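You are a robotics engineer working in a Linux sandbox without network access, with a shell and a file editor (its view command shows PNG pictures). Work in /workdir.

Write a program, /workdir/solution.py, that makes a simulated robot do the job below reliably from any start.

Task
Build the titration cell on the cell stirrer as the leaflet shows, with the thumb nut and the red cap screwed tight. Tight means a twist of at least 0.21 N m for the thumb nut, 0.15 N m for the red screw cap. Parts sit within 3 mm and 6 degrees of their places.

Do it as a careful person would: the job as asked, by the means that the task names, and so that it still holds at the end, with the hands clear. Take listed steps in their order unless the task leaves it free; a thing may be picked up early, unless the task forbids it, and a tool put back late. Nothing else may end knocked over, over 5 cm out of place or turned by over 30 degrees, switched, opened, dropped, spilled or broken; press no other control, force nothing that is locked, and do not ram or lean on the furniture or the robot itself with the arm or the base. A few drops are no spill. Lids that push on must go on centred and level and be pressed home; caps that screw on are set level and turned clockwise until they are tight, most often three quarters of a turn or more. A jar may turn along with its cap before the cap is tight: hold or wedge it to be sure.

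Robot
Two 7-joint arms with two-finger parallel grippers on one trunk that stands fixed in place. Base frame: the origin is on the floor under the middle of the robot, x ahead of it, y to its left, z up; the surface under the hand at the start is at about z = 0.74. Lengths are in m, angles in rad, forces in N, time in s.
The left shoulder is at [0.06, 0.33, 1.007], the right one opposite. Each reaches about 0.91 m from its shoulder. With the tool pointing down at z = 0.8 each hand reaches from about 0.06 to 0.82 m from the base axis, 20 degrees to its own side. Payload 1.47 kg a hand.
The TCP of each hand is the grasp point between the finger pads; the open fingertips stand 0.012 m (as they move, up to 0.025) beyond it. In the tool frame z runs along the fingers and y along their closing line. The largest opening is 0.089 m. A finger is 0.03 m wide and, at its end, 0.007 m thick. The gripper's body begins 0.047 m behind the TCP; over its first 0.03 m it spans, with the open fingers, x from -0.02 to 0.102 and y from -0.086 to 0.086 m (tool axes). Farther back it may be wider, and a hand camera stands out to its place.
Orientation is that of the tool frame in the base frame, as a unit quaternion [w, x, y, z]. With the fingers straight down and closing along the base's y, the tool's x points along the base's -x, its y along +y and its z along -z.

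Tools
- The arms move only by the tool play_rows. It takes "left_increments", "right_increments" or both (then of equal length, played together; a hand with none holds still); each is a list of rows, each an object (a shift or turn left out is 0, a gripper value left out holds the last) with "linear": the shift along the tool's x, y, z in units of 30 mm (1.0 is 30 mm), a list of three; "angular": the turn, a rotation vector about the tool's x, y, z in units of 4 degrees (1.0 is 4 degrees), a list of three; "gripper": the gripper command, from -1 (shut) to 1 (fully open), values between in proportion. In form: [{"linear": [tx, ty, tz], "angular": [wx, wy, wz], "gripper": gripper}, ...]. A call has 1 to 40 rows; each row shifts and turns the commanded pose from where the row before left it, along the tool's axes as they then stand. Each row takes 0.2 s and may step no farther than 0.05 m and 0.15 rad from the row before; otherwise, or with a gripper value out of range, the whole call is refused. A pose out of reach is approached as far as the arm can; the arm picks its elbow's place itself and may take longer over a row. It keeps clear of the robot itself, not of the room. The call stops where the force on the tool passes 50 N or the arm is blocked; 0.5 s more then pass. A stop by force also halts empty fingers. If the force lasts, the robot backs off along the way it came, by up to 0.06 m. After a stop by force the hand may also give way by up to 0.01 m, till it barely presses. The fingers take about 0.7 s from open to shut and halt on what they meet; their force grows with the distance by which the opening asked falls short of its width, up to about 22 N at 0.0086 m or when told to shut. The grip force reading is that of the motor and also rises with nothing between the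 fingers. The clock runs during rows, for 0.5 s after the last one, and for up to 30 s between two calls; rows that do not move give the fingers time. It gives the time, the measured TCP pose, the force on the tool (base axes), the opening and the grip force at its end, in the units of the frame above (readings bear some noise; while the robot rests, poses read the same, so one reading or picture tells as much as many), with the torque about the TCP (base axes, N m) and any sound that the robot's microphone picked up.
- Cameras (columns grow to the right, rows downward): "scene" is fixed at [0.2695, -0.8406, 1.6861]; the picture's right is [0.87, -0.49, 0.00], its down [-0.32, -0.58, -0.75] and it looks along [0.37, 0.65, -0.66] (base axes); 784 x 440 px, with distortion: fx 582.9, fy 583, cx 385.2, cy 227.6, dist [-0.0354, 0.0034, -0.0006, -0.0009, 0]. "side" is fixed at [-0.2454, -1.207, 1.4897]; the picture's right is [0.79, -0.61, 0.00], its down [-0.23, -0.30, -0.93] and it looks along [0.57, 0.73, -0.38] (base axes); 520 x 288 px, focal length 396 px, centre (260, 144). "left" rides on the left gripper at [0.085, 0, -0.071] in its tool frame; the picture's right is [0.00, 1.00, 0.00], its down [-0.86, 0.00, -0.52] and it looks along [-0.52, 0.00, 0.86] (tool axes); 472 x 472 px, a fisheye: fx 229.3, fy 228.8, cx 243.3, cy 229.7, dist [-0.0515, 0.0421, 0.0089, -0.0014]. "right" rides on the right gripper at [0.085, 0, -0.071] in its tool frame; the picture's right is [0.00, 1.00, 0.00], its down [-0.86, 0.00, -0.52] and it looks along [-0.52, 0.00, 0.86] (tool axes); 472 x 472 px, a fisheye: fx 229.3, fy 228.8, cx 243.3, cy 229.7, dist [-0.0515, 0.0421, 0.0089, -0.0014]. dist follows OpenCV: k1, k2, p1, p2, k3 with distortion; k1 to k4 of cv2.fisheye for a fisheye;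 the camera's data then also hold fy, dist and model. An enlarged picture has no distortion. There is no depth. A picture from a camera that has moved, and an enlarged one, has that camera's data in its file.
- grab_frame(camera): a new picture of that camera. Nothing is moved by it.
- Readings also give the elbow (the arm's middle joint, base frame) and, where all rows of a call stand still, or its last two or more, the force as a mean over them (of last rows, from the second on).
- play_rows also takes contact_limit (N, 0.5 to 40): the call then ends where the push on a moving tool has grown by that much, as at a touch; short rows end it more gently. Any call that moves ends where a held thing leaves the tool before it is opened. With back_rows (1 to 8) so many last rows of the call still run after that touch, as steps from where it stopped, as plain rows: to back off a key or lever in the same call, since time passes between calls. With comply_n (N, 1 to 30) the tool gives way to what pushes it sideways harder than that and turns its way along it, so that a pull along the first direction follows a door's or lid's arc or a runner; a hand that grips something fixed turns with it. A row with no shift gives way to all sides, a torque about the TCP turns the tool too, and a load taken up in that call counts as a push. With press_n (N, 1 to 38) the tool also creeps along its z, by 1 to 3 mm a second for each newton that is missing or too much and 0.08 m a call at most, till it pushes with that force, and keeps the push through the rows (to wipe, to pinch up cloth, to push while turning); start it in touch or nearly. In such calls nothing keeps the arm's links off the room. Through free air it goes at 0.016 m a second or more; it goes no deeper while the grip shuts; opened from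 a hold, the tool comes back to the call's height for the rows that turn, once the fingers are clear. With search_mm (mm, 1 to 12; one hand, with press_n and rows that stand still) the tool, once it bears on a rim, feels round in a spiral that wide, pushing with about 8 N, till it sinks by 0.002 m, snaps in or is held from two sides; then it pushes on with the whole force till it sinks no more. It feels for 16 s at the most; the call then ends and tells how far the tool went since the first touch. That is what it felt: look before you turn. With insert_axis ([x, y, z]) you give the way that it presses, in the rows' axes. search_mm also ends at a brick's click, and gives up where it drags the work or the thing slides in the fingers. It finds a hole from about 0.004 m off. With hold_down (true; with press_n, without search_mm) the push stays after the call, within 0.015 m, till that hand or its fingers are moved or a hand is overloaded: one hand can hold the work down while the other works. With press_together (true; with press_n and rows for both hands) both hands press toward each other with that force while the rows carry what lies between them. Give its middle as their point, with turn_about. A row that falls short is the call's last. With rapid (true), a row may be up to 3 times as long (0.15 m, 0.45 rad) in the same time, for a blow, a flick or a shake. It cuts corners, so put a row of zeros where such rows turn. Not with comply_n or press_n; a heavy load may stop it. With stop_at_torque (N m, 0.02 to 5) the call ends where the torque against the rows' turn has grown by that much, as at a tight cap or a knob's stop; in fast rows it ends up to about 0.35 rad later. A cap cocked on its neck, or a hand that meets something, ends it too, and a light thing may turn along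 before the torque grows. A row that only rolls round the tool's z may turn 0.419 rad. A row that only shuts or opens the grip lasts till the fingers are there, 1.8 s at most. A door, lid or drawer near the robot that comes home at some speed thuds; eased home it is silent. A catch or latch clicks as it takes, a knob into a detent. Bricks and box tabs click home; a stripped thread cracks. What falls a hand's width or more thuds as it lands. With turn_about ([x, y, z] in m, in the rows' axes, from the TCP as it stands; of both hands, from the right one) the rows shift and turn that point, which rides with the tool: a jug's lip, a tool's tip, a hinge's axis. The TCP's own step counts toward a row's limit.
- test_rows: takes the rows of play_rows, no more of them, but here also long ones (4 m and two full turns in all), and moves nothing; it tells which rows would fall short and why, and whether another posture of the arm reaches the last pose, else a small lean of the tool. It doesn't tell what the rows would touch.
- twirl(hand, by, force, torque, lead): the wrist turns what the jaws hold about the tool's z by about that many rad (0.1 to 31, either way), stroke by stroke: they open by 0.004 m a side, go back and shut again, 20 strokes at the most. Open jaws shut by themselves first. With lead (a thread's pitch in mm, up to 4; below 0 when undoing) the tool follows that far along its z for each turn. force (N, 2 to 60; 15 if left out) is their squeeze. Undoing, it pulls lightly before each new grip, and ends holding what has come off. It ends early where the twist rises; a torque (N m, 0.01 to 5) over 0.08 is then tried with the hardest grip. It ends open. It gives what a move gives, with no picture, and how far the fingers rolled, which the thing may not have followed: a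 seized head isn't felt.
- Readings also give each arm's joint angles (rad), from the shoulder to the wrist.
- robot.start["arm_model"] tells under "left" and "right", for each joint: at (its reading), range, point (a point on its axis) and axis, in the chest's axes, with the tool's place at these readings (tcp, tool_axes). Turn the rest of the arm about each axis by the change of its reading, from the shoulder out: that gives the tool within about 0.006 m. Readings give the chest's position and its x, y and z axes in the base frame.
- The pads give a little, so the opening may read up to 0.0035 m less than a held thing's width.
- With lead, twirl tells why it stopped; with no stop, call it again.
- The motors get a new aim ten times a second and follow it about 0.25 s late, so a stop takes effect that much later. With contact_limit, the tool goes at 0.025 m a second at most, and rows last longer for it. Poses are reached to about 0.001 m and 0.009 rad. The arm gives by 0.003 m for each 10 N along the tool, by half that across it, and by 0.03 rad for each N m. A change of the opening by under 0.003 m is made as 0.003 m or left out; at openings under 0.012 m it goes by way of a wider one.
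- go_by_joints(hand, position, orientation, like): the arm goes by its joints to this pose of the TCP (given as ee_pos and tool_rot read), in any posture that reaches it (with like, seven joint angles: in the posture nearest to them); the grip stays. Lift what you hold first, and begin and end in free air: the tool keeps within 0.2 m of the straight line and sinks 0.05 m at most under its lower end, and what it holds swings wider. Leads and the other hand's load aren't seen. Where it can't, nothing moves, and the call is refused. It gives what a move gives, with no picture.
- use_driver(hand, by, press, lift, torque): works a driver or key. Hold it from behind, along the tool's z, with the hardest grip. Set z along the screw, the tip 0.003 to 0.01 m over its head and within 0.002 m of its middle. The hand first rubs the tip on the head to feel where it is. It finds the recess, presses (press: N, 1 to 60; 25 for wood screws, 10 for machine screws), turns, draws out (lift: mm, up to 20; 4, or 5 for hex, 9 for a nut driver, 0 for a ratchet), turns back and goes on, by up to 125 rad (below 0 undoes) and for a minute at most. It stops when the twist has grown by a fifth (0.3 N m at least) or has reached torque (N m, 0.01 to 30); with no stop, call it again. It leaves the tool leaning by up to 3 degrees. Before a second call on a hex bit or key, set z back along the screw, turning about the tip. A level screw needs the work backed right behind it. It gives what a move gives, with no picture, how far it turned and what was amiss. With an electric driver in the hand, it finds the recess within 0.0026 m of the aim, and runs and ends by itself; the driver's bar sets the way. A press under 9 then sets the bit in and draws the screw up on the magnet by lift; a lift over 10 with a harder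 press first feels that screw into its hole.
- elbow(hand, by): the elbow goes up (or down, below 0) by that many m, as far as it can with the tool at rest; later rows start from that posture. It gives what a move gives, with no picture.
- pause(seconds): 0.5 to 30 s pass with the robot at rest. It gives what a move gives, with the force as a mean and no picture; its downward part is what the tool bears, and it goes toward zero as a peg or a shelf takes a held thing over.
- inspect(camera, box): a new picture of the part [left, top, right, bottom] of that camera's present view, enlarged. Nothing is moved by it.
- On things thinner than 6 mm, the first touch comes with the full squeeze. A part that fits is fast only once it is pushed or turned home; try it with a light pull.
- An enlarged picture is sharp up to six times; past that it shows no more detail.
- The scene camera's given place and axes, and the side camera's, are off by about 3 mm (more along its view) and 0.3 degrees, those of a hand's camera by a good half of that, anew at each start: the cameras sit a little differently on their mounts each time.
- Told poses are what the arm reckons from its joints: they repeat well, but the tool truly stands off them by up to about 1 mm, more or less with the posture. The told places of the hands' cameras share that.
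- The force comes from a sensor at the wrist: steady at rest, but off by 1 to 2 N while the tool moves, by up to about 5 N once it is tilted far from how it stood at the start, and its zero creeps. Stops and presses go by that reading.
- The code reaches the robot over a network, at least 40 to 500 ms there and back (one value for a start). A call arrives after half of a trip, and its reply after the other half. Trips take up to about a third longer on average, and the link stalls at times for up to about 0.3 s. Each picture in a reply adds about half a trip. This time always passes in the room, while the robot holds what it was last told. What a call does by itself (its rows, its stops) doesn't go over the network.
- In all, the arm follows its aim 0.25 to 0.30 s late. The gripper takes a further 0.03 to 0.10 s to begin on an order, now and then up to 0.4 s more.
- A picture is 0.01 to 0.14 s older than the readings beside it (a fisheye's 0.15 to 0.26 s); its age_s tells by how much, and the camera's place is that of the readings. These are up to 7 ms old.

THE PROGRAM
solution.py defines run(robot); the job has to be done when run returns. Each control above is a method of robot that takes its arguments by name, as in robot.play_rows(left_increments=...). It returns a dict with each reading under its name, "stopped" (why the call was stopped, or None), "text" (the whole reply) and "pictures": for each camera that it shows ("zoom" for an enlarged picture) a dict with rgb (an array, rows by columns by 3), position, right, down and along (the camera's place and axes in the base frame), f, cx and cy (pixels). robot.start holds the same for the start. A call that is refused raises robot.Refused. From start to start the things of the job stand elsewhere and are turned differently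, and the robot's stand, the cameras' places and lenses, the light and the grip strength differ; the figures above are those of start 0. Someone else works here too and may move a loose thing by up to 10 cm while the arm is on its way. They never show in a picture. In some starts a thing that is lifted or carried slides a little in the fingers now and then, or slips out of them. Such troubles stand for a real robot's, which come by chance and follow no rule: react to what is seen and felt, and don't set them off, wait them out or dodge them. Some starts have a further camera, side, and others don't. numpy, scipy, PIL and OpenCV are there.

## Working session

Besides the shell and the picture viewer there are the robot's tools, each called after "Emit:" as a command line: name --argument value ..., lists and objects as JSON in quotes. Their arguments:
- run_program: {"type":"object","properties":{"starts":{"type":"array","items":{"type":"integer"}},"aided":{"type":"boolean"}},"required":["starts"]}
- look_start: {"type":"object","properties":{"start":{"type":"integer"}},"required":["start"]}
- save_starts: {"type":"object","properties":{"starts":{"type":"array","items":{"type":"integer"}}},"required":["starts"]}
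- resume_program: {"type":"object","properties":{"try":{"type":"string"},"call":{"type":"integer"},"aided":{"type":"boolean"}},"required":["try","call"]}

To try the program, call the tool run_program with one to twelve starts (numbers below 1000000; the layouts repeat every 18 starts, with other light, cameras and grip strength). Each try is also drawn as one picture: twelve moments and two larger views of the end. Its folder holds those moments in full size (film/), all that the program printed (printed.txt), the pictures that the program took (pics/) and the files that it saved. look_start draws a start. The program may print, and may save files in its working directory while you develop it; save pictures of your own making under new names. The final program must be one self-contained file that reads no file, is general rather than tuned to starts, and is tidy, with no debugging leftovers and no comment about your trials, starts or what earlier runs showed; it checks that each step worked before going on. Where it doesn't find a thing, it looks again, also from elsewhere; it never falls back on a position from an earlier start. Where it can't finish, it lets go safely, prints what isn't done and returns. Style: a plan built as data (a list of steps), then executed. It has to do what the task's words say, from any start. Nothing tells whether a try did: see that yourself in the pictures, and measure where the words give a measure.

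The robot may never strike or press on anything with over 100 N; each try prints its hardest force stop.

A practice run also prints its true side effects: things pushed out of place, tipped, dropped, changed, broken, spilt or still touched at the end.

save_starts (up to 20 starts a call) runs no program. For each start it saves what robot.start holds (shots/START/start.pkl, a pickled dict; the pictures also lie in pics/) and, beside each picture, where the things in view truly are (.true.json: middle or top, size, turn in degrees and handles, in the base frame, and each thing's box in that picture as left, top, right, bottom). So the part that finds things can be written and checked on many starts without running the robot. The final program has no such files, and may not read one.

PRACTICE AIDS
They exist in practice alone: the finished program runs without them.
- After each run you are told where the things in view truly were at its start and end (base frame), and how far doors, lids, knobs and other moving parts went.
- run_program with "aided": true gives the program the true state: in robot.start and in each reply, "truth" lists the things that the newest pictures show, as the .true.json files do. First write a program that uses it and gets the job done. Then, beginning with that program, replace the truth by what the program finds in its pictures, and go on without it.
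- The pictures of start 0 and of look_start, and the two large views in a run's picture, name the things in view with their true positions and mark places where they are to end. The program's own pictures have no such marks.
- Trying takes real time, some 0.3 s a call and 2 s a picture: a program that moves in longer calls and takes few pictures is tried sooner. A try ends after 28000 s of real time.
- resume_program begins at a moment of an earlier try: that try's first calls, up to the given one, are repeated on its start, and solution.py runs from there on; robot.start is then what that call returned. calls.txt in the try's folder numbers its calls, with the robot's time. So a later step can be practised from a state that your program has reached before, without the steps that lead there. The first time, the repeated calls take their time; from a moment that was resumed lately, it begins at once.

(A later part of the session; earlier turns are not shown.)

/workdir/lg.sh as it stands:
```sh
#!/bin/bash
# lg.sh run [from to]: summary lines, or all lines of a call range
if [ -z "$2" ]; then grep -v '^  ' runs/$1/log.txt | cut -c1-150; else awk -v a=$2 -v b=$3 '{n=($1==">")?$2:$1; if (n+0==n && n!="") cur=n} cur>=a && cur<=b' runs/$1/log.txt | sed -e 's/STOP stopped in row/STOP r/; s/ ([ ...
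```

Emit:
run_program --starts '[112,113,114,115,116,117,118,119,120,121,122,123]' --aided true

```text
start 112: the program ran to its end; ended at 964 s after 552 calls; force stops 0; side effects: none; picture: runs/057_start112/film.png
truly, at the start (base frame, m): cell stirrer middle [0.386, -0.149, 0.831], turned 114.0 degrees; glass cell body middle [0.383, 0.099, 0.79], turned 38.0 degrees; stirring disc middle [0.608, 0.143, 0.745], turned 132.0 degrees; cell lid middle [0.469, 0.301, 0.76], turned -99.0 degrees; rubber septum middle [0.565, -0.304, 0.774], turned -99.0 degrees; wide joint sleeve middle [0.582, -0.185, 0.772], turned -99.0 degrees; narrow joint sleeve middle [0.576, -0.225, 0.772], turned -99.0 degrees; narrow joint sleeve middle [0.571, -0.265, 0.772], turned -99.0 degrees; generator electrode middle [0.678, -0.075, 0.785], turned 149.0 degrees; orange drying tube middle [0.628, -0.233, 0.793], turned -99.0 degrees; black indicator electrode middle [0.622, -0.272, 0.796], turned -99.0 degrees; gas inlet tube middle [0.616, -0.312, 0.794], turned -99.0 degrees; thumb nut middle [0.407, -0.036, 0.748], turned 164.0 degrees; red screw cap middle [0.605, 0.025, 0.751], turned -106.0 degrees; electrode holder middle [0.599, -0.249, 0.757], turned -99.0 degrees; turntable knob middle [0.5, -0.495, 0.748], turned 90.0 degrees
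truly, at the end (base frame, m): cell stirrer middle [0.386, -0.149, 0.831], turned 114.0 degrees; glass cell body middle [0.403, -0.143, 0.832], turned 12.0 degrees; stirring disc middle [0.402, -0.144, 0.791], turned 98.0 degrees; cell lid middle [0.386, -0.149, 0.896], turned 114.0 degrees; rubber septum middle [0.427, -0.131, 0.917], turned -77.0 degrees; wide joint sleeve middle [0.384, -0.15, 0.893], turned -96.0 degrees; narrow joint sleeve middle [0.415, -0.164, 0.893], turned -97.0 degrees; narrow joint sleeve middle [0.395, -0.118, 0.893], turned 116.0 degrees; generator electrode middle [0.384, -0.149, 0.884], turned 154.0 degrees; orange drying tube middle [0.385, -0.149, 0.948], turned -83.0 degrees; black indicator electrode middle [0.416, -0.164, 0.891], turned -104.0 degrees; gas inlet tube middle [0.395, -0.118, 0.889], turned -124.0 degrees; thumb nut middle [0.34, -0.17, 0.918], turned 51.0 degrees; red screw cap middle [0.427, -0.131, 0.916], turned 38.0 degrees

start 113: the program ran to its end; ended at 1154 s after 628 calls; force stops 0; side effects: none; picture: runs/057_start113/film.png
truly, at the start (base frame, m): cell stirrer middle [0.663, -0.089, 0.831], turned -84.0 degrees; glass cell body middle [0.577, 0.042, 0.79], turned 14.0 degrees; stirring disc middle [0.481, -0.179, 0.745], turned 103.0 degrees; cell lid middle [0.724, 0.242, 0.76], turned -141.0 degrees; rubber septum middle [0.652, -0.314, 0.774], turned -95.0 degrees; wide joint sleeve middle [0.662, -0.195, 0.772], turned -95.0 degrees; narrow joint sleeve middle [0.658, -0.235, 0.772], turned -95.0 degrees; narrow joint sleeve middle [0.655, -0.275, 0.772], turned -95.0 degrees; generator electrode middle [0.611, 0.145, 0.785], turned -158.0 degrees; orange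 drying tube middle [0.71, -0.239, 0.793], turned -95.0 degrees; black indicator electrode middle [0.707, -0.279, 0.796], turned -95.0 degrees; gas inlet tube middle [0.704, -0.319, 0.794], turned -95.0 degrees; thumb nut middle [0.552, 0.152, 0.748], turned -27.0 degrees; red screw cap middle [0.403, -0.084, 0.751], turned -175.0 degrees; brass spacer middle [0.54, -0.605, 0.748], turned 90.0 degrees; brass spacer middle [0.54, -0.655, 0.748], turned 90.0 degrees
truly, at the end (base frame, m): cell stirrer middle [0.663, -0.089, 0.831], turned -84.0 degrees; glass cell body middle [0.645, -0.091, 0.832], turned -10.0 degrees; stirring disc middle [0.645, -0.091, 0.791], turned 101.0 degrees; cell lid middle [0.663, -0.089, 0.896], turned -83.0 degrees; rubber septum middle [0.618, -0.095, 0.917], turned -68.0 degrees; wide joint sleeve middle [0.666, -0.089, 0.893], turned -66.0 degrees; narrow joint sleeve middle [0.64, -0.066, 0.893], turned -108.0 degrees; narrow joint sleeve middle [0.646, -0.117, 0.893], turned -30.0 degrees; generator electrode middle [0.666, -0.089, 0.884], turned 169.0 degrees; orange drying tube middle [0.667, -0.089, 0.948], turned -77.0 degrees; black indicator electrode middle [0.64, -0.066, 0.891], turned -116.0 degrees; gas inlet tube middle [0.646, -0.117, 0.889], turned -137.0 degrees; thumb nut middle [0.712, -0.084, 0.918], turned -47.0 degrees; red screw cap middle [0.619, -0.095, 0.916], turned -22.0 degrees
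T 443 the right sleeve does not go in

start 114: the program ran to its end; ended at 910 s after 570 calls; force stops 0; side effects: none; picture: runs/057_start114/film.png
truly, at the start (base frame, m): cell stirrer middle [0.668, -0.079, 0.831], turned -100.0 degrees; glass cell body middle [0.689, 0.082, 0.79], turned -12.0 degrees; stirring disc middle [0.539, 0.111, 0.745], turned 141.0 degrees; cell lid middle [0.574, 0.307, 0.76], turned 45.0 degrees; rubber septum middle [0.615, -0.315, 0.774], turned -98.0 degrees; wide joint sleeve middle [0.631, -0.196, 0.772], turned -98.0 degrees; narrow joint sleeve middle [0.626, -0.236, 0.772], turned -98.0 degrees; narrow joint sleeve middle [0.621, -0.276, 0.772], turned -98.0 degrees; generator electrode middle [0.47, -0.275, 0.785], turned 90.0 degrees; orange drying tube middle [0.678, -0.243, 0.793], turned -98.0 degrees; black indicator electrode middle [0.672, -0.282, 0.796], turned -98.0 degrees; gas inlet tube middle [0.667, -0.322, 0.794], turned -98.0 degrees; thumb nut middle [0.507, 0.196, 0.748], turned 178.0 degrees; red screw cap middle [0.486, -0.207, 0.751], turned -174.0 degrees; electrode holder middle [0.649, -0.259, 0.757], turned -98.0 degrees
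truly, at the end (base frame, m): cell stirrer middle [0.668, -0.08, 0.831], turned -101.0 degrees; glass cell body middle [0.651, -0.076, 0.832], turned -32.0 degrees; stirring disc middle [0.651, -0.077, 0.791], turned 134.0 degrees; cell lid middle [0.668, -0.08, 0.896], turned -101.0 degrees; rubber septum middle [0.624, -0.072, 0.917], turned -80.0 degrees; wide joint sleeve middle [0.671, -0.08, 0.893], turned -119.0 degrees; narrow joint sleeve middle [0.654, -0.051, 0.893], turned -57.0 degrees; narrow joint sleeve middle [0.644, -0.101, 0.893], turned -99.0 degrees; generator electrode middle [0.672, -0.08, 0.884], turned 70.0 degrees; orange drying tube middle [0.672, -0.08, 0.948], turned -88.0 degrees; black indicator electrode middle [0.654, -0.051, 0.891], turned -138.0 degrees; gas inlet tube middle [0.644, -0.101, 0.889], turned -159.0 degrees; thumb nut middle [0.717, -0.089, 0.918], turned 129.0 degrees; red screw cap middle [0.625, -0.072, 0.916], turned -20.0 degrees

start 115: the program ran to its end; ended at 1005 s after 545 calls; force stops 0; side effects: none; picture: runs/057_start115/film.png
truly, at the start (base frame, m): cell stirrer middle [0.609, -0.068, 0.831], turned -92.0 degrees; glass cell body middle [0.418, 0.094, 0.79], turned -56.0 degrees; stirring disc middle [0.639, 0.152, 0.745], turned -39.0 degrees; cell lid middle [0.75, 0.244, 0.76], turned -75.0 degrees; rubber septum middle [0.668, -0.28, 0.774], turned -114.0 degrees; wide joint sleeve middle [0.716, -0.17, 0.772], turned -114.0 degrees; narrow joint sleeve middle [0.7, -0.206, 0.772], turned -114.0 degrees; narrow joint sleeve middle [0.684, -0.243, 0.772], turned -114.0 degrees; generator electrode middle [0.588, -0.235, 0.785], turned -61.0 degrees; orange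 drying tube middle [0.748, -0.228, 0.793], turned -114.0 degrees; black indicator electrode middle [0.731, -0.264, 0.796], turned -114.0 degrees; gas inlet tube middle [0.715, -0.301, 0.794], turned -114.0 degrees; thumb nut middle [0.693, 0.059, 0.748], turned 168.0 degrees; red screw cap middle [0.476, -0.07, 0.751], turned 26.0 degrees; brass spacer middle [0.54, -0.605, 0.748], turned 90.0 degrees; brass spacer middle [0.54, -0.655, 0.748], turned 90.0 degrees
truly, at the end (base frame, m): cell stirrer middle [0.609, -0.068, 0.831], turned -92.0 degrees; glass cell body middle [0.591, -0.067, 0.832], turned -98.0 degrees; stirring disc middle [0.59, -0.067, 0.791], turned -35.0 degrees; cell lid middle [0.61, -0.069, 0.896], turned -92.0 degrees; rubber septum middle [0.566, -0.067, 0.917], turned -84.0 degrees; wide joint sleeve middle [0.613, -0.069, 0.893], turned -126.0 degrees; narrow joint sleeve middle [0.591, -0.042, 0.893], turned -111.0 degrees; narrow joint sleeve middle [0.589, -0.093, 0.893], turned 84.0 degrees; generator electrode middle [0.614, -0.069, 0.884], turned -73.0 degrees; orange drying tube middle [0.614, -0.068, 0.948], turned -96.0 degrees; black indicator electrode middle [0.59, -0.041, 0.891], turned -126.0 degrees; gas inlet tube middle [0.589, -0.093, 0.889], turned -166.0 degrees; thumb nut middle [0.659, -0.07, 0.918], turned 137.0 degrees; red screw cap middle [0.566, -0.067, 0.916], turned 179.0 degrees

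start 116: the program ran to its end; ended at 1094 s after 644 calls; force stops 0; side effects: none; picture: runs/057_start116/film.png
truly, at the start (base frame, m): cell stirrer middle [0.658, 0.047, 0.831], turned -24.0 degrees; glass cell body middle [0.463, 0.027, 0.79], turned 14.0 degrees; stirring disc middle [0.605, 0.195, 0.745], turned 153.0 degrees; cell lid middle [0.684, 0.342, 0.76], turned 65.0 degrees; rubber septum middle [0.616, -0.286, 0.774], turned -100.0 degrees; wide joint sleeve middle [0.637, -0.168, 0.772], turned -100.0 degrees; narrow joint sleeve middle [0.63, -0.207, 0.772], turned -100.0 degrees; narrow joint sleeve middle [0.623, -0.246, 0.772], turned -100.0 degrees; generator electrode middle [0.499, -0.214, 0.785], turned 90.0 degrees; orange drying tube middle [0.681, -0.216, 0.793], turned -100.0 degrees; black indicator electrode middle [0.674, -0.256, 0.796], turned -100.0 degrees; gas inlet tube middle [0.667, -0.295, 0.794], turned -100.0 degrees; thumb nut middle [0.495, 0.181, 0.748], turned -37.0 degrees; red screw cap middle [0.558, -0.335, 0.751], turned 45.0 degrees; brass spacer middle [0.49, -0.655, 0.748], turned 90.0 degrees; brass spacer middle [0.49, -0.605, 0.748], turned 90.0 degrees
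truly, at the end (base frame, m): cell stirrer middle [0.657, 0.047, 0.831], turned -24.0 degrees; glass cell body middle [0.65, 0.03, 0.832], turned -20.0 degrees; stirring disc middle [0.651, 0.03, 0.791], turned 147.0 degrees; cell lid middle [0.657, 0.046, 0.896], turned -24.0 degrees; rubber septum middle [0.639, 0.006, 0.917], turned -75.0 degrees; wide joint sleeve middle [0.658, 0.049, 0.893], turned -56.0 degrees; narrow joint sleeve middle [0.625, 0.039, 0.893], turned 4.0 degrees; narrow joint sleeve middle [0.672, 0.017, 0.893], turned -83.0 degrees; generator electrode middle [0.659, 0.049, 0.884], turned 95.0 degrees; orange drying tube middle [0.658, 0.049, 0.948], turned -75.0 degrees; black indicator electrode middle [0.625, 0.039, 0.891], turned -94.0 degrees; gas inlet tube middle [0.673, 0.018, 0.889], turned -84.0 degrees; thumb nut middle [0.678, 0.093, 0.918], turned -63.0 degrees; red screw cap middle [0.639, 0.006, 0.916], turned -121.0 degrees

start 117: the program ran to its end; ended at 509 s after 296 calls; force stops 0; side effects: none; picture: runs/057_start117/film.png
truly, at the start (base frame, m): cell stirrer middle [0.583, 0.09, 0.831], turned 161.0 degrees; glass cell body middle [0.378, 0.037, 0.79], turned 12.0 degrees; stirring disc middle [0.667, -0.077, 0.745], turned -43.0 degrees; cell lid middle [0.765, 0.276, 0.76], turned 66.0 degrees; rubber septum middle [0.516, -0.287, 0.774], turned -99.0 degrees; wide joint sleeve middle [0.536, -0.168, 0.772], turned -99.0 degrees; narrow joint sleeve middle [0.529, -0.208, 0.772], turned -99.0 degrees; narrow joint sleeve middle [0.523, -0.247, 0.772], turned -99.0 degrees; generator electrode middle [0.563, -0.356, 0.785], turned -42.0 degrees; orange drying tube middle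 [0.581, -0.216, 0.793], turned -99.0 degrees; black indicator electrode middle [0.574, -0.255, 0.796], turned -99.0 degrees; gas inlet tube middle [0.568, -0.295, 0.794], turned -99.0 degrees; thumb nut middle [0.543, 0.252, 0.748], turned -164.0 degrees; red screw cap middle [0.654, -0.316, 0.751], turned -18.0 degrees; electrode holder middle [0.552, -0.232, 0.757], turned -99.0 degrees; cell leaflet middle [0.846, -0.154, 0.873], turned -89.0 degrees
truly, at the end (base frame, m): cell stirrer middle [0.583, 0.09, 0.831], turned 161.0 degrees; glass cell body middle [0.588, 0.108, 0.832], turned 83.0 degrees; stirring disc middle [0.588, 0.107, 0.791], turned -29.0 degrees; cell lid middle [0.582, 0.083, 0.918], turned 161.0 degrees; rubber septum middle [0.516, -0.287, 0.774], turned -99.0 degrees; wide joint sleeve middle [0.536, -0.168, 0.772], turned -99.0 degrees; narrow joint sleeve middle [0.529, -0.208, 0.772], turned -99.0 degrees; narrow joint sleeve middle [0.523, -0.247, 0.772], turned -99.0 degrees; generator electrode middle [0.563, -0.356, 0.785], turned -42.0 degrees; orange drying tube middle [0.581, -0.216, 0.793], turned -99.0 degrees; black indicator electrode middle [0.574, -0.255, 0.796], turned -99.0 degrees; gas inlet tube middle [0.568, -0.295, 0.794], turned -99.0 degrees; thumb nut middle [0.543, 0.252, 0.748], turned -164.0 degrees; red screw cap middle [0.654, -0.316, 0.751], turned -18.0 degrees
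T 98 the fingers did not close on the disc
T 182 the lid does not go in
T 224 the lid does not go in
T 276 the lid is not seen in its place
T 293 a finger met something beside the lid
Could not fit the lid: a finger met something beside the lid.
Not done: fit the lid; fit the thumb nut; screw the thumb nut tight; fit the septum; fit the red cap; screw the red cap tight; fit the right sleeve; fit the left sleeve; fit the wide sleeve; fit the black electrode; fit the gas tube; fit the generator; fit the drying tube; take the hands away.

start 118: the program ran to its end; ended at 1246 s after 630 calls; force stops 0; side effects: none; picture: runs/057_start118/film.png
truly, at the start (base frame, m): cell stirrer middle [0.429, 0.28, 0.831], turned 46.0 degrees; glass cell body middle [0.587, 0.06, 0.79], turned 28.0 degrees; stirring disc middle [0.555, -0.069, 0.745], turned 161.0 degrees; cell lid middle [0.77, 0.197, 0.76], turned -121.0 degrees; rubber septum middle [0.648, -0.322, 0.774], turned -83.0 degrees; wide joint sleeve middle [0.633, -0.203, 0.772], turned -83.0 degrees; narrow joint sleeve middle [0.638, -0.242, 0.772], turned -83.0 degrees; narrow joint sleeve middle [0.643, -0.282, 0.772], turned -83.0 degrees; generator electrode middle [0.499, 0.075, 0.785], turned -150.0 degrees; orange drying tube middle [0.69, -0.236, 0.793], turned -83.0 degrees; black indicator electrode middle [0.695, -0.275, 0.796], turned -83.0 degrees; gas inlet tube middle [0.7, -0.315, 0.794], turned -83.0 degrees; thumb nut middle [0.646, -0.096, 0.748], turned 57.0 degrees; red screw cap middle [0.556, -0.215, 0.751], turned -137.0 degrees; electrode holder middle [0.666, -0.259, 0.757], turned -83.0 degrees; cell leaflet middle [0.838, -0.156, 0.873], turned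 -90.0 degrees
truly, at the end (base frame, m): cell stirrer middle [0.429, 0.281, 0.831], turned 46.0 degrees; glass cell body middle [0.442, 0.267, 0.832], turned 44.0 degrees; stirring disc middle [0.442, 0.266, 0.791], turned 173.0 degrees; cell lid middle [0.429, 0.28, 0.896], turned 45.0 degrees; rubber septum middle [0.46, 0.249, 0.917], turned -27.0 degrees; wide joint sleeve middle [0.428, 0.282, 0.893], turned -17.0 degrees; narrow joint sleeve middle [0.426, 0.248, 0.893], turned -86.0 degrees; narrow joint sleeve middle [0.462, 0.284, 0.893], turned -15.0 degrees; generator electrode middle [0.428, 0.282, 0.884], turned -162.0 degrees; orange drying tube middle [0.428, 0.282, 0.948], turned -36.0 degrees; black indicator electrode middle [0.426, 0.248, 0.891], turned 24.0 degrees; gas inlet tube middle [0.462, 0.285, 0.889], turned -22.0 degrees; thumb nut middle [0.393, 0.315, 0.918], turned 7.0 degrees; red screw cap middle [0.461, 0.249, 0.916], turned 68.0 degrees

start 119: the program ran to its end; ended at 865 s after 553 calls; force stops 0; side effects: none; picture: runs/057_start119/film.png
truly, at the start (base frame, m): cell stirrer middle [0.625, -0.033, 0.831], turned -173.0 degrees; glass cell body middle [0.555, 0.12, 0.79], turned 107.0 degrees; stirring disc middle [0.475, 0.022, 0.745], turned -27.0 degrees; cell lid middle [0.552, 0.289, 0.76], turned -127.0 degrees; rubber septum middle [0.562, -0.326, 0.774], turned -93.0 degrees; wide joint sleeve middle [0.569, -0.206, 0.772], turned -93.0 degrees; narrow joint sleeve middle [0.566, -0.246, 0.772], turned -93.0 degrees; narrow joint sleeve middle [0.564, -0.286, 0.772], turned -93.0 degrees; generator electrode middle [0.715, -0.291, 0.785], turned -1.0 degrees; orange drying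 tube middle [0.618, -0.248, 0.793], turned -93.0 degrees; black indicator electrode middle [0.616, -0.288, 0.796], turned -93.0 degrees; gas inlet tube middle [0.614, -0.328, 0.794], turned -93.0 degrees; thumb nut middle [0.698, 0.094, 0.748], turned -9.0 degrees; red screw cap middle [0.428, -0.275, 0.751], turned -110.0 degrees; electrode holder middle [0.591, -0.267, 0.757], turned -93.0 degrees
truly, at the end (base frame, m): cell stirrer middle [0.625, -0.033, 0.831], turned -173.0 degrees; glass cell body middle [0.622, -0.015, 0.832], turned 124.0 degrees; stirring disc middle [0.624, -0.014, 0.791], turned -48.0 degrees; cell lid middle [0.625, -0.033, 0.896], turned -173.0 degrees; rubber septum middle [0.62, 0.011, 0.917], turned -67.0 degrees; wide joint sleeve middle [0.626, -0.036, 0.893], turned -8.0 degrees; narrow joint sleeve middle [0.648, -0.011, 0.893], turned -125.0 degrees; narrow joint sleeve middle [0.598, -0.017, 0.893], turned -176.0 degrees; generator electrode middle [0.626, -0.036, 0.884], turned 95.0 degrees; orange drying tube middle [0.625, -0.036, 0.948], turned -77.0 degrees; black indicator electrode middle [0.649, -0.01, 0.891], turned 153.0 degrees; gas inlet tube middle [0.598, -0.017, 0.889], turned -47.0 degrees; thumb nut middle [0.631, -0.082, 0.918], turned -45.0 degrees; red screw cap middle [0.62, 0.01, 0.916], turned 77.0 degrees

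start 120: the program ran to its end; ended at 958 s after 558 calls; force stops 0; side effects: none; picture: runs/057_start120/film.png
truly, at the start (base frame, m): cell stirrer middle [0.636, -0.063, 0.831], turned 137.0 degrees; glass cell body middle [0.431, 0.089, 0.79], turned 115.0 degrees; stirring disc middle [0.468, -0.122, 0.745], turned 168.0 degrees; cell lid middle [0.575, 0.166, 0.76], turned -12.0 degrees; rubber septum middle [0.596, -0.359, 0.774], turned -93.0 degrees; wide joint sleeve middle [0.602, -0.239, 0.772], turned -93.0 degrees; narrow joint sleeve middle [0.6, -0.279, 0.772], turned -93.0 degrees; narrow joint sleeve middle [0.598, -0.319, 0.772], turned -93.0 degrees; generator electrode middle [0.619, 0.061, 0.785], turned -113.0 degrees; orange drying tube middle [0.652, -0.282, 0.793], turned -93.0 degrees; black indicator electrode middle [0.65, -0.322, 0.796], turned -93.0 degrees; gas inlet tube middle [0.648, -0.361, 0.794], turned -93.0 degrees; thumb nut middle [0.49, -0.011, 0.748], turned -137.0 degrees; red screw cap middle [0.454, -0.282, 0.751], turned -96.0 degrees; brass spacer middle [0.49, -0.655, 0.748], turned 90.0 degrees; brass spacer middle [0.49, -0.605, 0.748], turned 90.0 degrees
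truly, at the end (base frame, m): cell stirrer middle [0.636, -0.063, 0.831], turned 136.0 degrees; glass cell body middle [0.649, -0.049, 0.832], turned 100.0 degrees; stirring disc middle [0.649, -0.049, 0.791], turned 154.0 degrees; cell lid middle [0.636, -0.063, 0.896], turned 136.0 degrees; rubber septum middle [0.668, -0.031, 0.917], turned -68.0 degrees; wide joint sleeve middle [0.634, -0.064, 0.893], turned -61.0 degrees; narrow joint sleeve middle [0.669, -0.066, 0.893], turned -10.0 degrees; narrow joint sleeve middle [0.633, -0.031, 0.893], turned -95.0 degrees; generator electrode middle [0.633, -0.064, 0.884], turned -52.0 degrees; orange drying tube middle [0.634, -0.065, 0.948], turned -69.0 degrees; black indicator electrode middle [0.67, -0.066, 0.891], turned 81.0 degrees; gas inlet tube middle [0.633, -0.03, 0.889], turned -89.0 degrees; thumb nut middle [0.602, -0.099, 0.918], turned -168.0 degrees; red screw cap middle [0.667, -0.031, 0.916], turned 97.0 degrees

start 121: the program ran to its end; ended at 957 s after 592 calls; force stops 0; side effects: none; picture: runs/057_start121/film.png
truly, at the start (base frame, m): cell stirrer middle [0.502, -0.011, 0.831], turned -95.0 degrees; glass cell body middle [0.563, 0.33, 0.79], turned 27.0 degrees; stirring disc middle [0.463, 0.118, 0.745], turned -43.0 degrees; cell lid middle [0.782, 0.247, 0.76], turned -87.0 degrees; rubber septum middle [0.55, -0.292, 0.774], turned -100.0 degrees; wide joint sleeve middle [0.571, -0.174, 0.772], turned -100.0 degrees; narrow joint sleeve middle [0.564, -0.213, 0.772], turned -100.0 degrees; narrow joint sleeve middle [0.557, -0.253, 0.772], turned -100.0 degrees; generator electrode middle [0.572, -0.108, 0.785], turned 62.0 degrees; orange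 drying tube middle [0.615, -0.222, 0.793], turned -100.0 degrees; black indicator electrode middle [0.608, -0.261, 0.796], turned -100.0 degrees; gas inlet tube middle [0.602, -0.301, 0.794], turned -100.0 degrees; thumb nut middle [0.632, 0.233, 0.748], turned -134.0 degrees; red screw cap middle [0.585, 0.144, 0.751], turned -107.0 degrees; electrode holder middle [0.586, -0.237, 0.757], turned -100.0 degrees; turntable knob middle [0.55, -0.495, 0.748], turned 90.0 degrees
truly, at the end (base frame, m): cell stirrer middle [0.502, -0.011, 0.831], turned -95.0 degrees; glass cell body middle [0.483, -0.009, 0.832], turned 12.0 degrees; stirring disc middle [0.485, -0.009, 0.791], turned -61.0 degrees; cell lid middle [0.503, -0.011, 0.896], turned -95.0 degrees; rubber septum middle [0.458, -0.007, 0.917], turned -66.0 degrees; wide joint sleeve middle [0.505, -0.012, 0.893], turned -123.0 degrees; narrow joint sleeve middle [0.485, 0.016, 0.893], turned -125.0 degrees; narrow joint sleeve middle [0.481, -0.035, 0.893], turned -94.0 degrees; generator electrode middle [0.505, -0.012, 0.884], turned 67.0 degrees; orange drying tube middle [0.504, -0.012, 0.948], turned -76.0 degrees; black indicator electrode middle [0.485, 0.017, 0.891], turned -136.0 degrees; gas inlet tube middle [0.481, -0.035, 0.889], turned -156.0 degrees; thumb nut middle [0.552, -0.016, 0.918], turned 146.0 degrees; red screw cap middle [0.459, -0.007, 0.916], turned 36.0 degrees

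start 122: the program ran to its end; ended at 1130 s after 567 calls; force stops 0; side effects: none; picture: runs/057_start122/film.png
truly, at the start (base frame, m): cell stirrer middle [0.571, 0.09, 0.831], turned 107.0 degrees; glass cell body middle [0.728, 0.156, 0.79], turned 10.0 degrees; stirring disc middle [0.729, -0.029, 0.745], turned -131.0 degrees; cell lid middle [0.72, 0.343, 0.76], turned -98.0 degrees; rubber septum middle [0.54, -0.258, 0.774], turned -106.0 degrees; wide joint sleeve middle [0.572, -0.142, 0.772], turned -106.0 degrees; narrow joint sleeve middle [0.562, -0.181, 0.772], turned -106.0 degrees; narrow joint sleeve middle [0.551, -0.219, 0.772], turned -106.0 degrees; generator electrode middle [0.449, -0.162, 0.785], turned -32.0 degrees; orange drying tube middle [0.612, -0.195, 0.793], turned -106.0 degrees; black indicator electrode middle [0.601, -0.233, 0.796], turned -106.0 degrees; gas inlet tube middle [0.59, -0.272, 0.794], turned -106.0 degrees; thumb nut middle [0.79, 0.016, 0.748], turned 78.0 degrees; red screw cap middle [0.661, -0.344, 0.751], turned -46.0 degrees; electrode holder middle [0.581, -0.207, 0.757], turned -106.0 degrees
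truly, at the end (base frame, m): cell stirrer middle [0.571, 0.09, 0.831], turned 106.0 degrees; glass cell body middle [0.588, 0.096, 0.832], turned 7.0 degrees; stirring disc middle [0.589, 0.096, 0.791], turned -116.0 degrees; cell lid middle [0.571, 0.091, 0.896], turned 106.0 degrees; rubber septum middle [0.613, 0.103, 0.917], turned -78.0 degrees; wide joint sleeve middle [0.569, 0.09, 0.893], turned -112.0 degrees; narrow joint sleeve middle [0.598, 0.072, 0.893], turned -30.0 degrees; narrow joint sleeve middle [0.583, 0.121, 0.893], turned -96.0 degrees; generator electrode middle [0.569, 0.09, 0.884], turned 35.0 degrees; orange drying tube middle [0.569, 0.091, 0.948], turned -78.0 degrees; black indicator electrode middle [0.598, 0.073, 0.891], turned -107.0 degrees; gas inlet tube middle [0.584, 0.121, 0.889], turned -108.0 degrees; thumb nut middle [0.523, 0.076, 0.918], turned 18.0 degrees; red screw cap middle [0.613, 0.103, 0.916], turned 138.0 degrees

start 123: the program ran to its end; ended at 1128 s after 666 calls; force stops 0; side effects: none; picture: runs/057_start123/film.png
truly, at the start (base frame, m): cell stirrer middle [0.734, 0.158, 0.831], turned -109.0 degrees; glass cell body middle [0.571, 0.126, 0.79], turned 130.0 degrees; stirring disc middle [0.555, 0.015, 0.745], turned -60.0 degrees; cell lid middle [0.747, 0.328, 0.76], turned 147.0 degrees; rubber septum middle [0.659, -0.266, 0.774], turned -72.0 degrees; wide joint sleeve middle [0.622, -0.152, 0.772], turned -72.0 degrees; narrow joint sleeve middle [0.634, -0.19, 0.772], turned -72.0 degrees; narrow joint sleeve middle [0.647, -0.228, 0.772], turned -72.0 degrees; generator electrode middle [0.649, 0.019, 0.785], turned 33.0 degrees; orange drying tube middle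 [0.684, -0.174, 0.793], turned -72.0 degrees; black indicator electrode middle [0.696, -0.213, 0.796], turned -72.0 degrees; gas inlet tube middle [0.708, -0.251, 0.794], turned -72.0 degrees; thumb nut middle [0.759, 0.039, 0.748], turned 120.0 degrees; red screw cap middle [0.659, -0.046, 0.751], turned -160.0 degrees; brass spacer middle [0.64, -0.655, 0.748], turned 90.0 degrees; brass spacer middle [0.64, -0.605, 0.748], turned 90.0 degrees
truly, at the end (base frame, m): cell stirrer middle [0.734, 0.158, 0.831], turned -109.0 degrees; glass cell body middle [0.717, 0.163, 0.832], turned 140.0 degrees; stirring disc middle [0.717, 0.163, 0.791], turned -78.0 degrees; cell lid middle [0.735, 0.157, 0.896], turned -110.0 degrees; rubber septum middle [0.693, 0.173, 0.917], turned -83.0 degrees; wide joint sleeve middle [0.737, 0.156, 0.893], turned -54.0 degrees; narrow joint sleeve middle [0.725, 0.188, 0.893], turned 1.0 degrees; narrow joint sleeve middle [0.707, 0.141, 0.893], turned -105.0 degrees; generator electrode middle [0.738, 0.156, 0.884], turned 41.0 degrees; orange drying tube middle [0.738, 0.156, 0.948], turned -45.0 degrees; black indicator electrode middle [0.725, 0.189, 0.891], turned 15.0 degrees; gas inlet tube middle [0.708, 0.141, 0.889], turned -55.0 degrees; thumb nut middle [0.781, 0.141, 0.918], turned 88.0 degrees; red screw cap middle [0.693, 0.173, 0.916], turned 58.0 degrees
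```

```bash
cd /workdir; ./lg.sh 057_start117 | sed -n '/fit the disc/,$p' | cut -c1-170
```

```text
== fit the disc call 86
> plan disc right cost 3.2 lean 5 head 20 p[2.2, 0.8, 29.3] cpu 1.2
> 94 measure disc score 0.86/0.93 moved [1.6, -0.9] head 20 err [0.8, 0.3, 0.0] tilt 0 
!! TROUBLE 98 the fingers did not close on the disc
> 100 RECOVERED
== fit the disc call 100
> plan disc right cost 3.2 lean 5 head 20 p[2.2, 0.8, 29.3] cpu 1.4
> 103 search disc 0.87 moved [-21.0, 85.0] cpu 0.0 err [0.2, 1.2, 0.0] tilt 0
> plan disc left cost 2.3 lean 0 head -30 p[0.0, 0.0, 28.0] cpu 1.6
> 108 measure disc score 0.87/0.94 moved [0.1, -0.1] head -30 err [0.3, 1.1, 0.0] tilt 0 
> seating lean 0 head -19 p[588.7, 108.5, 862.5] cost 2.0
> 117 measure glass score 0.81/0.86 moved [-0.3, -0.2] head -19 err [0.5, 1.2, 0.0] tilt 0 | hold err [0.4, 0.4, 0.0] tilt 0
> 125 measure glass score 0.80/0.86 moved [-0.1, 0.1] head -19 err [0.4, 1.4, -0.0] tilt 0 
> 127 offset disc [-0.9, -0.6] fit 0.91 err [-0.4, 1.8, -0.0] tilt 0
== centre the disc call 127
> 130 measure glass score 0.79/0.85 moved [0.1, -0.2] head -19 err [0.6, 1.1, -0.0] tilt 0 
> 132 offset disc [-1.1, -0.3] fit 0.91 err [-0.5, 1.8, -0.0] tilt 0
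> 134 RECOVERED
== fit the lid call 134
> plan lid left cost 2.2 lean 20 head -70 p[-1.5, -22.3, 51.0] cpu 0.7
> 141 measure lid score 0.40/0.49 moved [-0.4, -0.7] head -4 err [0.0, 1.1, -0.0] tilt 0 yaw 0.0 
> seating lean 20 head 91 p[597.4, 128.7, 925.9] cost 0.4
> 150 measure stirrer score 0.39/0.49 moved [-0.5, -0.1] head 90 err [-0.8, 1.0, -0.0] tilt 0 yaw -0.3 | hold err [0.7, 0.9, 1.0] tilt 0 yaw 0.4
> 152 hold lid was [0.8, 0.8, 0.4] tilt 0/0 yaw 0.4 fit 0.22 [0.7, 0.9, -1.1] tilt 0/0 yaw 0.2 head 90 w 16.7
> 182 lower short 9.3 False
!! TROUBLE 182 the lid does not go in
> seating lean 20 head -4 p[801.3, 259.0, 790.9] cost 0.2
> 187 hold lid was [1.0, -0.3, -4.4] tilt 0/6 yaw 1.0 fit 0.22 [1.5, -0.0, -1.1] tilt 0/6 yaw 0.3 head -4 w 16.7
> 189 lower short 1.4 True
> 191 RECOVERED
== fit the lid call 191
> plan lid left cost 2.2 lean 20 head -70 p[-1.5, -22.3, 51.0] cpu 0.7
> 198 measure lid score 0.44/0.53 moved [1.9, 1.2] head -4 err [-0.7, 1.8, -0.0] tilt 0 yaw 0.2 
> seating lean 20 head 91 p[596.9, 128.1, 926.5] cost 0.4
> 207 measure stirrer score 0.39/0.49 moved [-0.1, 0.1] head 91 err [-0.9, 1.1, -0.0] tilt 0 yaw -0.2 | hold err [0.1, 0.6, 1.1] tilt 0 yaw 0.7
> 209 hold lid was [0.3, 0.5, 0.7] tilt 0/0 yaw 0.7 fit 0.22 [0.0, 0.6, -1.0] tilt 0/0 yaw 0.4 head 91 w 16.7
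> 224 lower short 7.7 False
!! TROUBLE 224 the lid does not go in
> seating lean 20 head -7 p[802.1, 259.0, 791.5] cost 0.2
> 229 hold lid was [0.8, -0.7, -15.1] tilt 0/20 yaw 0.3 fit 0.12 [0.7, -1.2, -7.3] tilt 0/20 yaw 1.0 head -7 w 16.3
> 230 lower short 4.4 True
> 232 RECOVERED
== fit the lid call 232
> plan lid left cost 2.2 lean 20 head -70 p[-1.5, -22.3, 51.0] cpu 0.7
> 239 measure lid score 0.42/0.52 moved [-0.3, 4.1] head -7 err [-0.2, 1.0, -0.0] tilt 0 yaw -0.4 
> plan lid left cost 2.2 lean 20 head -70 p[-1.5, -22.3, 51.0] cpu 0.7
> 243 measure lid score 0.44/0.51 moved [-0.1, 0.1] head -12 err [-0.3, 1.2, -0.0] tilt 0 yaw -0.4 
> seating lean 20 head 91 p[596.7, 128.7, 926.5] cost 0.4
> 252 measure stirrer score 0.42/0.52 moved [-0.2, 0.3] head 91 err [-1.1, 1.4, -0.0] tilt 0 yaw -0.4 | hold err [0.9, 0.6, 3.2] tilt 1 yaw 1.1
> 254 hold lid was [1.2, 0.5, 1.7] tilt 0/2 yaw 1.1 fit 0.20 [0.3, 0.8, -1.0] tilt 0/2 yaw -0.2 head 91 w 16.7
> 265 lower short 3.1 True
> 270 measure lid score 0.24/0.45 moved [0.8, -7.0] head 92 err [1.4, -2.5, 5.0] tilt 23 yaw 1.3 
> 273 measure lid score 0.29/0.54 moved [0.4, -7.0] head 92 err [1.0, -2.5, 5.0] tilt 23 yaw 0.1 
> 276 measure lid score 0.39/0.64 moved [-0.4, -7.8] head 92 err [0.2, -3.3, 5.0] tilt 23 yaw -2.6 
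!! TROUBLE 276 the lid is not seen in its place
> 276 RECOVERED
== fit the lid call 276
> plan lid left cost 0.3 lean 0 head 180 p[0.0, -26.4, 47.0] cpu 1.0
> 279 search stirrer 0.44 moved [0.0, -7.0] cpu 0.2 err [-0.8, -6.1, -0.0] tilt 0 yaw -1.7
> 283 measure lid score 0.19/0.34 moved [-11.0, -6.5] head -20 err [-10.4, -2.0, 5.0] tilt 23 yaw -4.4 
> 286 measure lid score 0.24/0.44 moved [-7.2, -5.9] head -20 err [-6.6, -1.4, 5.0] tilt 23 yaw -3.9 
> plan lid left cost 0.3 lean 0 head 180 p[0.0, -26.4, 47.0] cpu 1.0
> 290 measure lid score 0.18/0.35 moved [-2.0, 1.6] head -24 err [-8.6, 0.2, 5.0] tilt 23 yaw -4.5 
!! TROUBLE 293 a finger met something beside the lid
> 295 RECOVERED
```

```bash
cd /workdir; ./lg.sh 057_start117 168 200 170
```

```text
  168 t303 l play1  p[595.0, 128.5, 966.4] d[0.2, 0.0, 0.5] F[-0.3, 0.5, -0.8] T[-0.07, -0.05, -0.02] w16.7/23  
  169 t304 l play1  p[598.7, 127.2, 966.8] d[0.3, -0.5, 0.9] F[-0.4, 0.5, -0.7] T[-0.08, -0.07, -0.02] w16.7/22  
  170 t307 l play10 {'conta': 2.5} p[598.9, 127.3, 958.0] d[0.5, -0.4, 4.1] F[-0.5, 0.4, 0.2] T[-0.07, -0.06, -0.03] w16.7/23 STOP r 9 touch
  171 t308 l play1  p[598.6, 127.5, 966.0] d[-0.3, 0.2, 0.1] F[-0.6, 0.2, -0.8] T[-0.03, -0.09, -0.04] w16.7/23  
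  172 t309 l play1  p[596.3, 130.2, 966.6] d[-0.1, -0.3, 0.7] F[-0.4, 0.4, -1.0] T[-0.04, -0.06, -0.02] w16.7/23  
  173 t312 l play10 {'conta': 2.5} p[596.2, 131.1, 957.2] d[-0.2, 0.6, 3.3] F[-0.6, 0.6, 0.2] T[-0.11, -0.05, -0.04] w16.7/24 STOP r 10 touch
  174 t313 l play1  p[596.0, 130.9, 965.9] d[-0.2, -0.2, -0.0] F[-0.6, 0.2, -0.9] T[-0.02, -0.08, -0.04] w16.7/23  
  175 t314 l play1  p[596.1, 126.2, 965.5] d[0.2, -0.6, -0.4] F[-0.4, 0.3, -0.9] T[-0.04, -0.07, -0.03] w16.7/23  
  176 t316 l play10 {'conta': 2.5} p[595.5, 126.6, 957.4] d[-0.4, -0.2, 3.5] F[-0.6, 0.5, -0.6] T[-0.08, -0.09, -0.03] w16.7/23 STOP r 10 touch
  177 t317 l play1  p[596.1, 126.5, 966.0] d[0.6, -0.1, 0.1] F[-0.1, -0.2, -1.1] T[0.04, -0.03, -0.01] w16.7/23  
  178 t318 l play1  p[599.4, 129.1, 966.1] d[0.4, -0.3, 0.2] F[-0.6, 0.4, -0.6] T[-0.05, -0.09, -0.03] w16.7/23  
  179 t321 l play10 {'conta': 2.5} p[599.9, 129.0, 954.7] d[0.9, -0.4, 0.8] F[0.1, 0.1, -0.5] T[-0.06, -0.09, 0.03] w16.7/23  
  180 t323 l play4 {'conta': 5.0} p[600.3, 128.4, 938.2] d[1.3, -1.0, 2.3] F[1.1, -1.7, 1.4] T[-0.19, -0.05, 0.17] w16.7/23  
  181 t324 l play7 {'conta': 5.0} p[600.6, 128.6, 935.2] d[1.6, -0.8, 17.3] F[0.1, -0.4, 0.9] T[0.02, -0.08, 0.05] w16.7/23 STOP r 4 touch
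  182 t326 l play1  p[600.0, 128.9, 935.9] d[-0.6, 0.3, -0.1] F[1.0, -1.6, -0.5] T[-0.01, -0.12, 0.17] w16.7/22  
> 182 lower short 9.3 False
!! TROUBLE 182 the lid does not go in
  183 t328 l play6  p[599.1, 128.2, 981.6] d[-0.9, -0.7, 0.7] F[-0.3, 0.5, -1.3] T[-0.03, -0.05, -0.01] w16.7/23  
> seating lean 20 head -4 p[801.3, 259.0, 790.9] cost 0.2
  184 t331 l go_b  p[701.9, 269.3, 1010.5] d F[0.5, 0.0, -1.1] T[-0.02, 0.03, 0.0] w16.7/23  
  185 t333 l go_b  p[801.5, 258.7, 810.7] d F[0.2, -0.3, -1.3] T[0.02, -0.02, 0.01] w16.7/23  
  186 t334 l paus  p[801.2, 258.9, 811.0] d[-0.1, -0.1, 0.1] F[-0.1, -0.4, -1.4] T[0.04, -0.06, 0.02] w16.7/23  
> 187 hold lid was [1.0, -0.3, -4.4] tilt 0/6 yaw 1.0 fit 0.22 [1.5, -0.0, -1.1] tilt 0/6 yaw 0.3 head -4 w 16.7
  188 t338 l play10 {'conta': 5.0} p[802.5, 258.7, 792.3] d[1.2, -0.3, 9.4] F[-0.4, -0.1, 0.1] T[0.02, -0.05, 0.0] w16.7/23 STOP r 10 touch
  189 t339 l play1  p[800.5, 259.1, 792.7] d[-2.0, 0.4, -0.3] F[0.2, -0.3, -1.4] T[0.02, -0.02, 0.0] w16.7/23  
> 189 lower short 1.4 True
  190 t340 l play1 {'grip': 23.0} p[800.8, 259.2, 793.4] d[0.3, 0.1, 0.7] F[0.2, -0.3, -0.5] T[0.04, 0.01, 0.0] w23.1/0  
  191 t342 l play5  p[800.5, 259.4, 827.8] d[0.0, 0.3, 0.1] F[0.1, -0.3, -0.6] T[0.03, 0.0, 0.0] w23.1/0  
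> 191 RECOVERED
== fit the lid call 191
> plan lid left cost 2.2 lean 20 head -70 p[-1.5, -22.3, 51.0] cpu 0.7
  192 t345 l go_b  p[718.1, 274.9, 1069.5] d F[0.0, -0.4, -0.9] T[0.06, -0.03, 0.0] w23.1/0  
  193 t346 l paus  p[718.1, 274.8, 1069.4] d[0.3, 0.0, -0.1] F[0.1, -0.3, -0.4] T[0.04, 0.0, 0.0] w23.1/0  
  195 t348 l play1 {'grip': 28.0} p[718.0, 274.8, 1069.4] d[0.2, 0.0, -0.1] F[0.2, -0.3, -0.5] T[0.03, 0.01, 0.0] w28.6/0  
  196 t349 l go_b  p[800.9, 258.7, 889.2] d F[-0.2, -0.4, -0.9] T[0.06, -0.07, 0.01] w28.6/0  
  197 t351 l paus  p[801.1, 259.1, 888.7] d[-0.2, 0.1, -0.3] F[0.2, -0.5, -0.4] T[0.06, 0.02, 0.02] w28.6/0  
> 198 measure lid score 0.44/0.53 moved [1.9, 1.2] head -4 err [-0.7, 1.8, -0.0] tilt 0 yaw 0.2 
  199 t352 l play1  p[802.2, 258.4, 889.2] d[-0.4, -0.8, 0.2] F[0.5, -0.3, -0.5] T[0.03, 0.05, 0.0] w28.6/0  
  200 t356 l play17 {'conta': 6.0} p[802.4, 259.3, 809.3] d[-0.2, 0.1, 0.3] F[0.2, -0.2, -0.5] T[0.01, 0.01, -0.01] w28.6/0  
```

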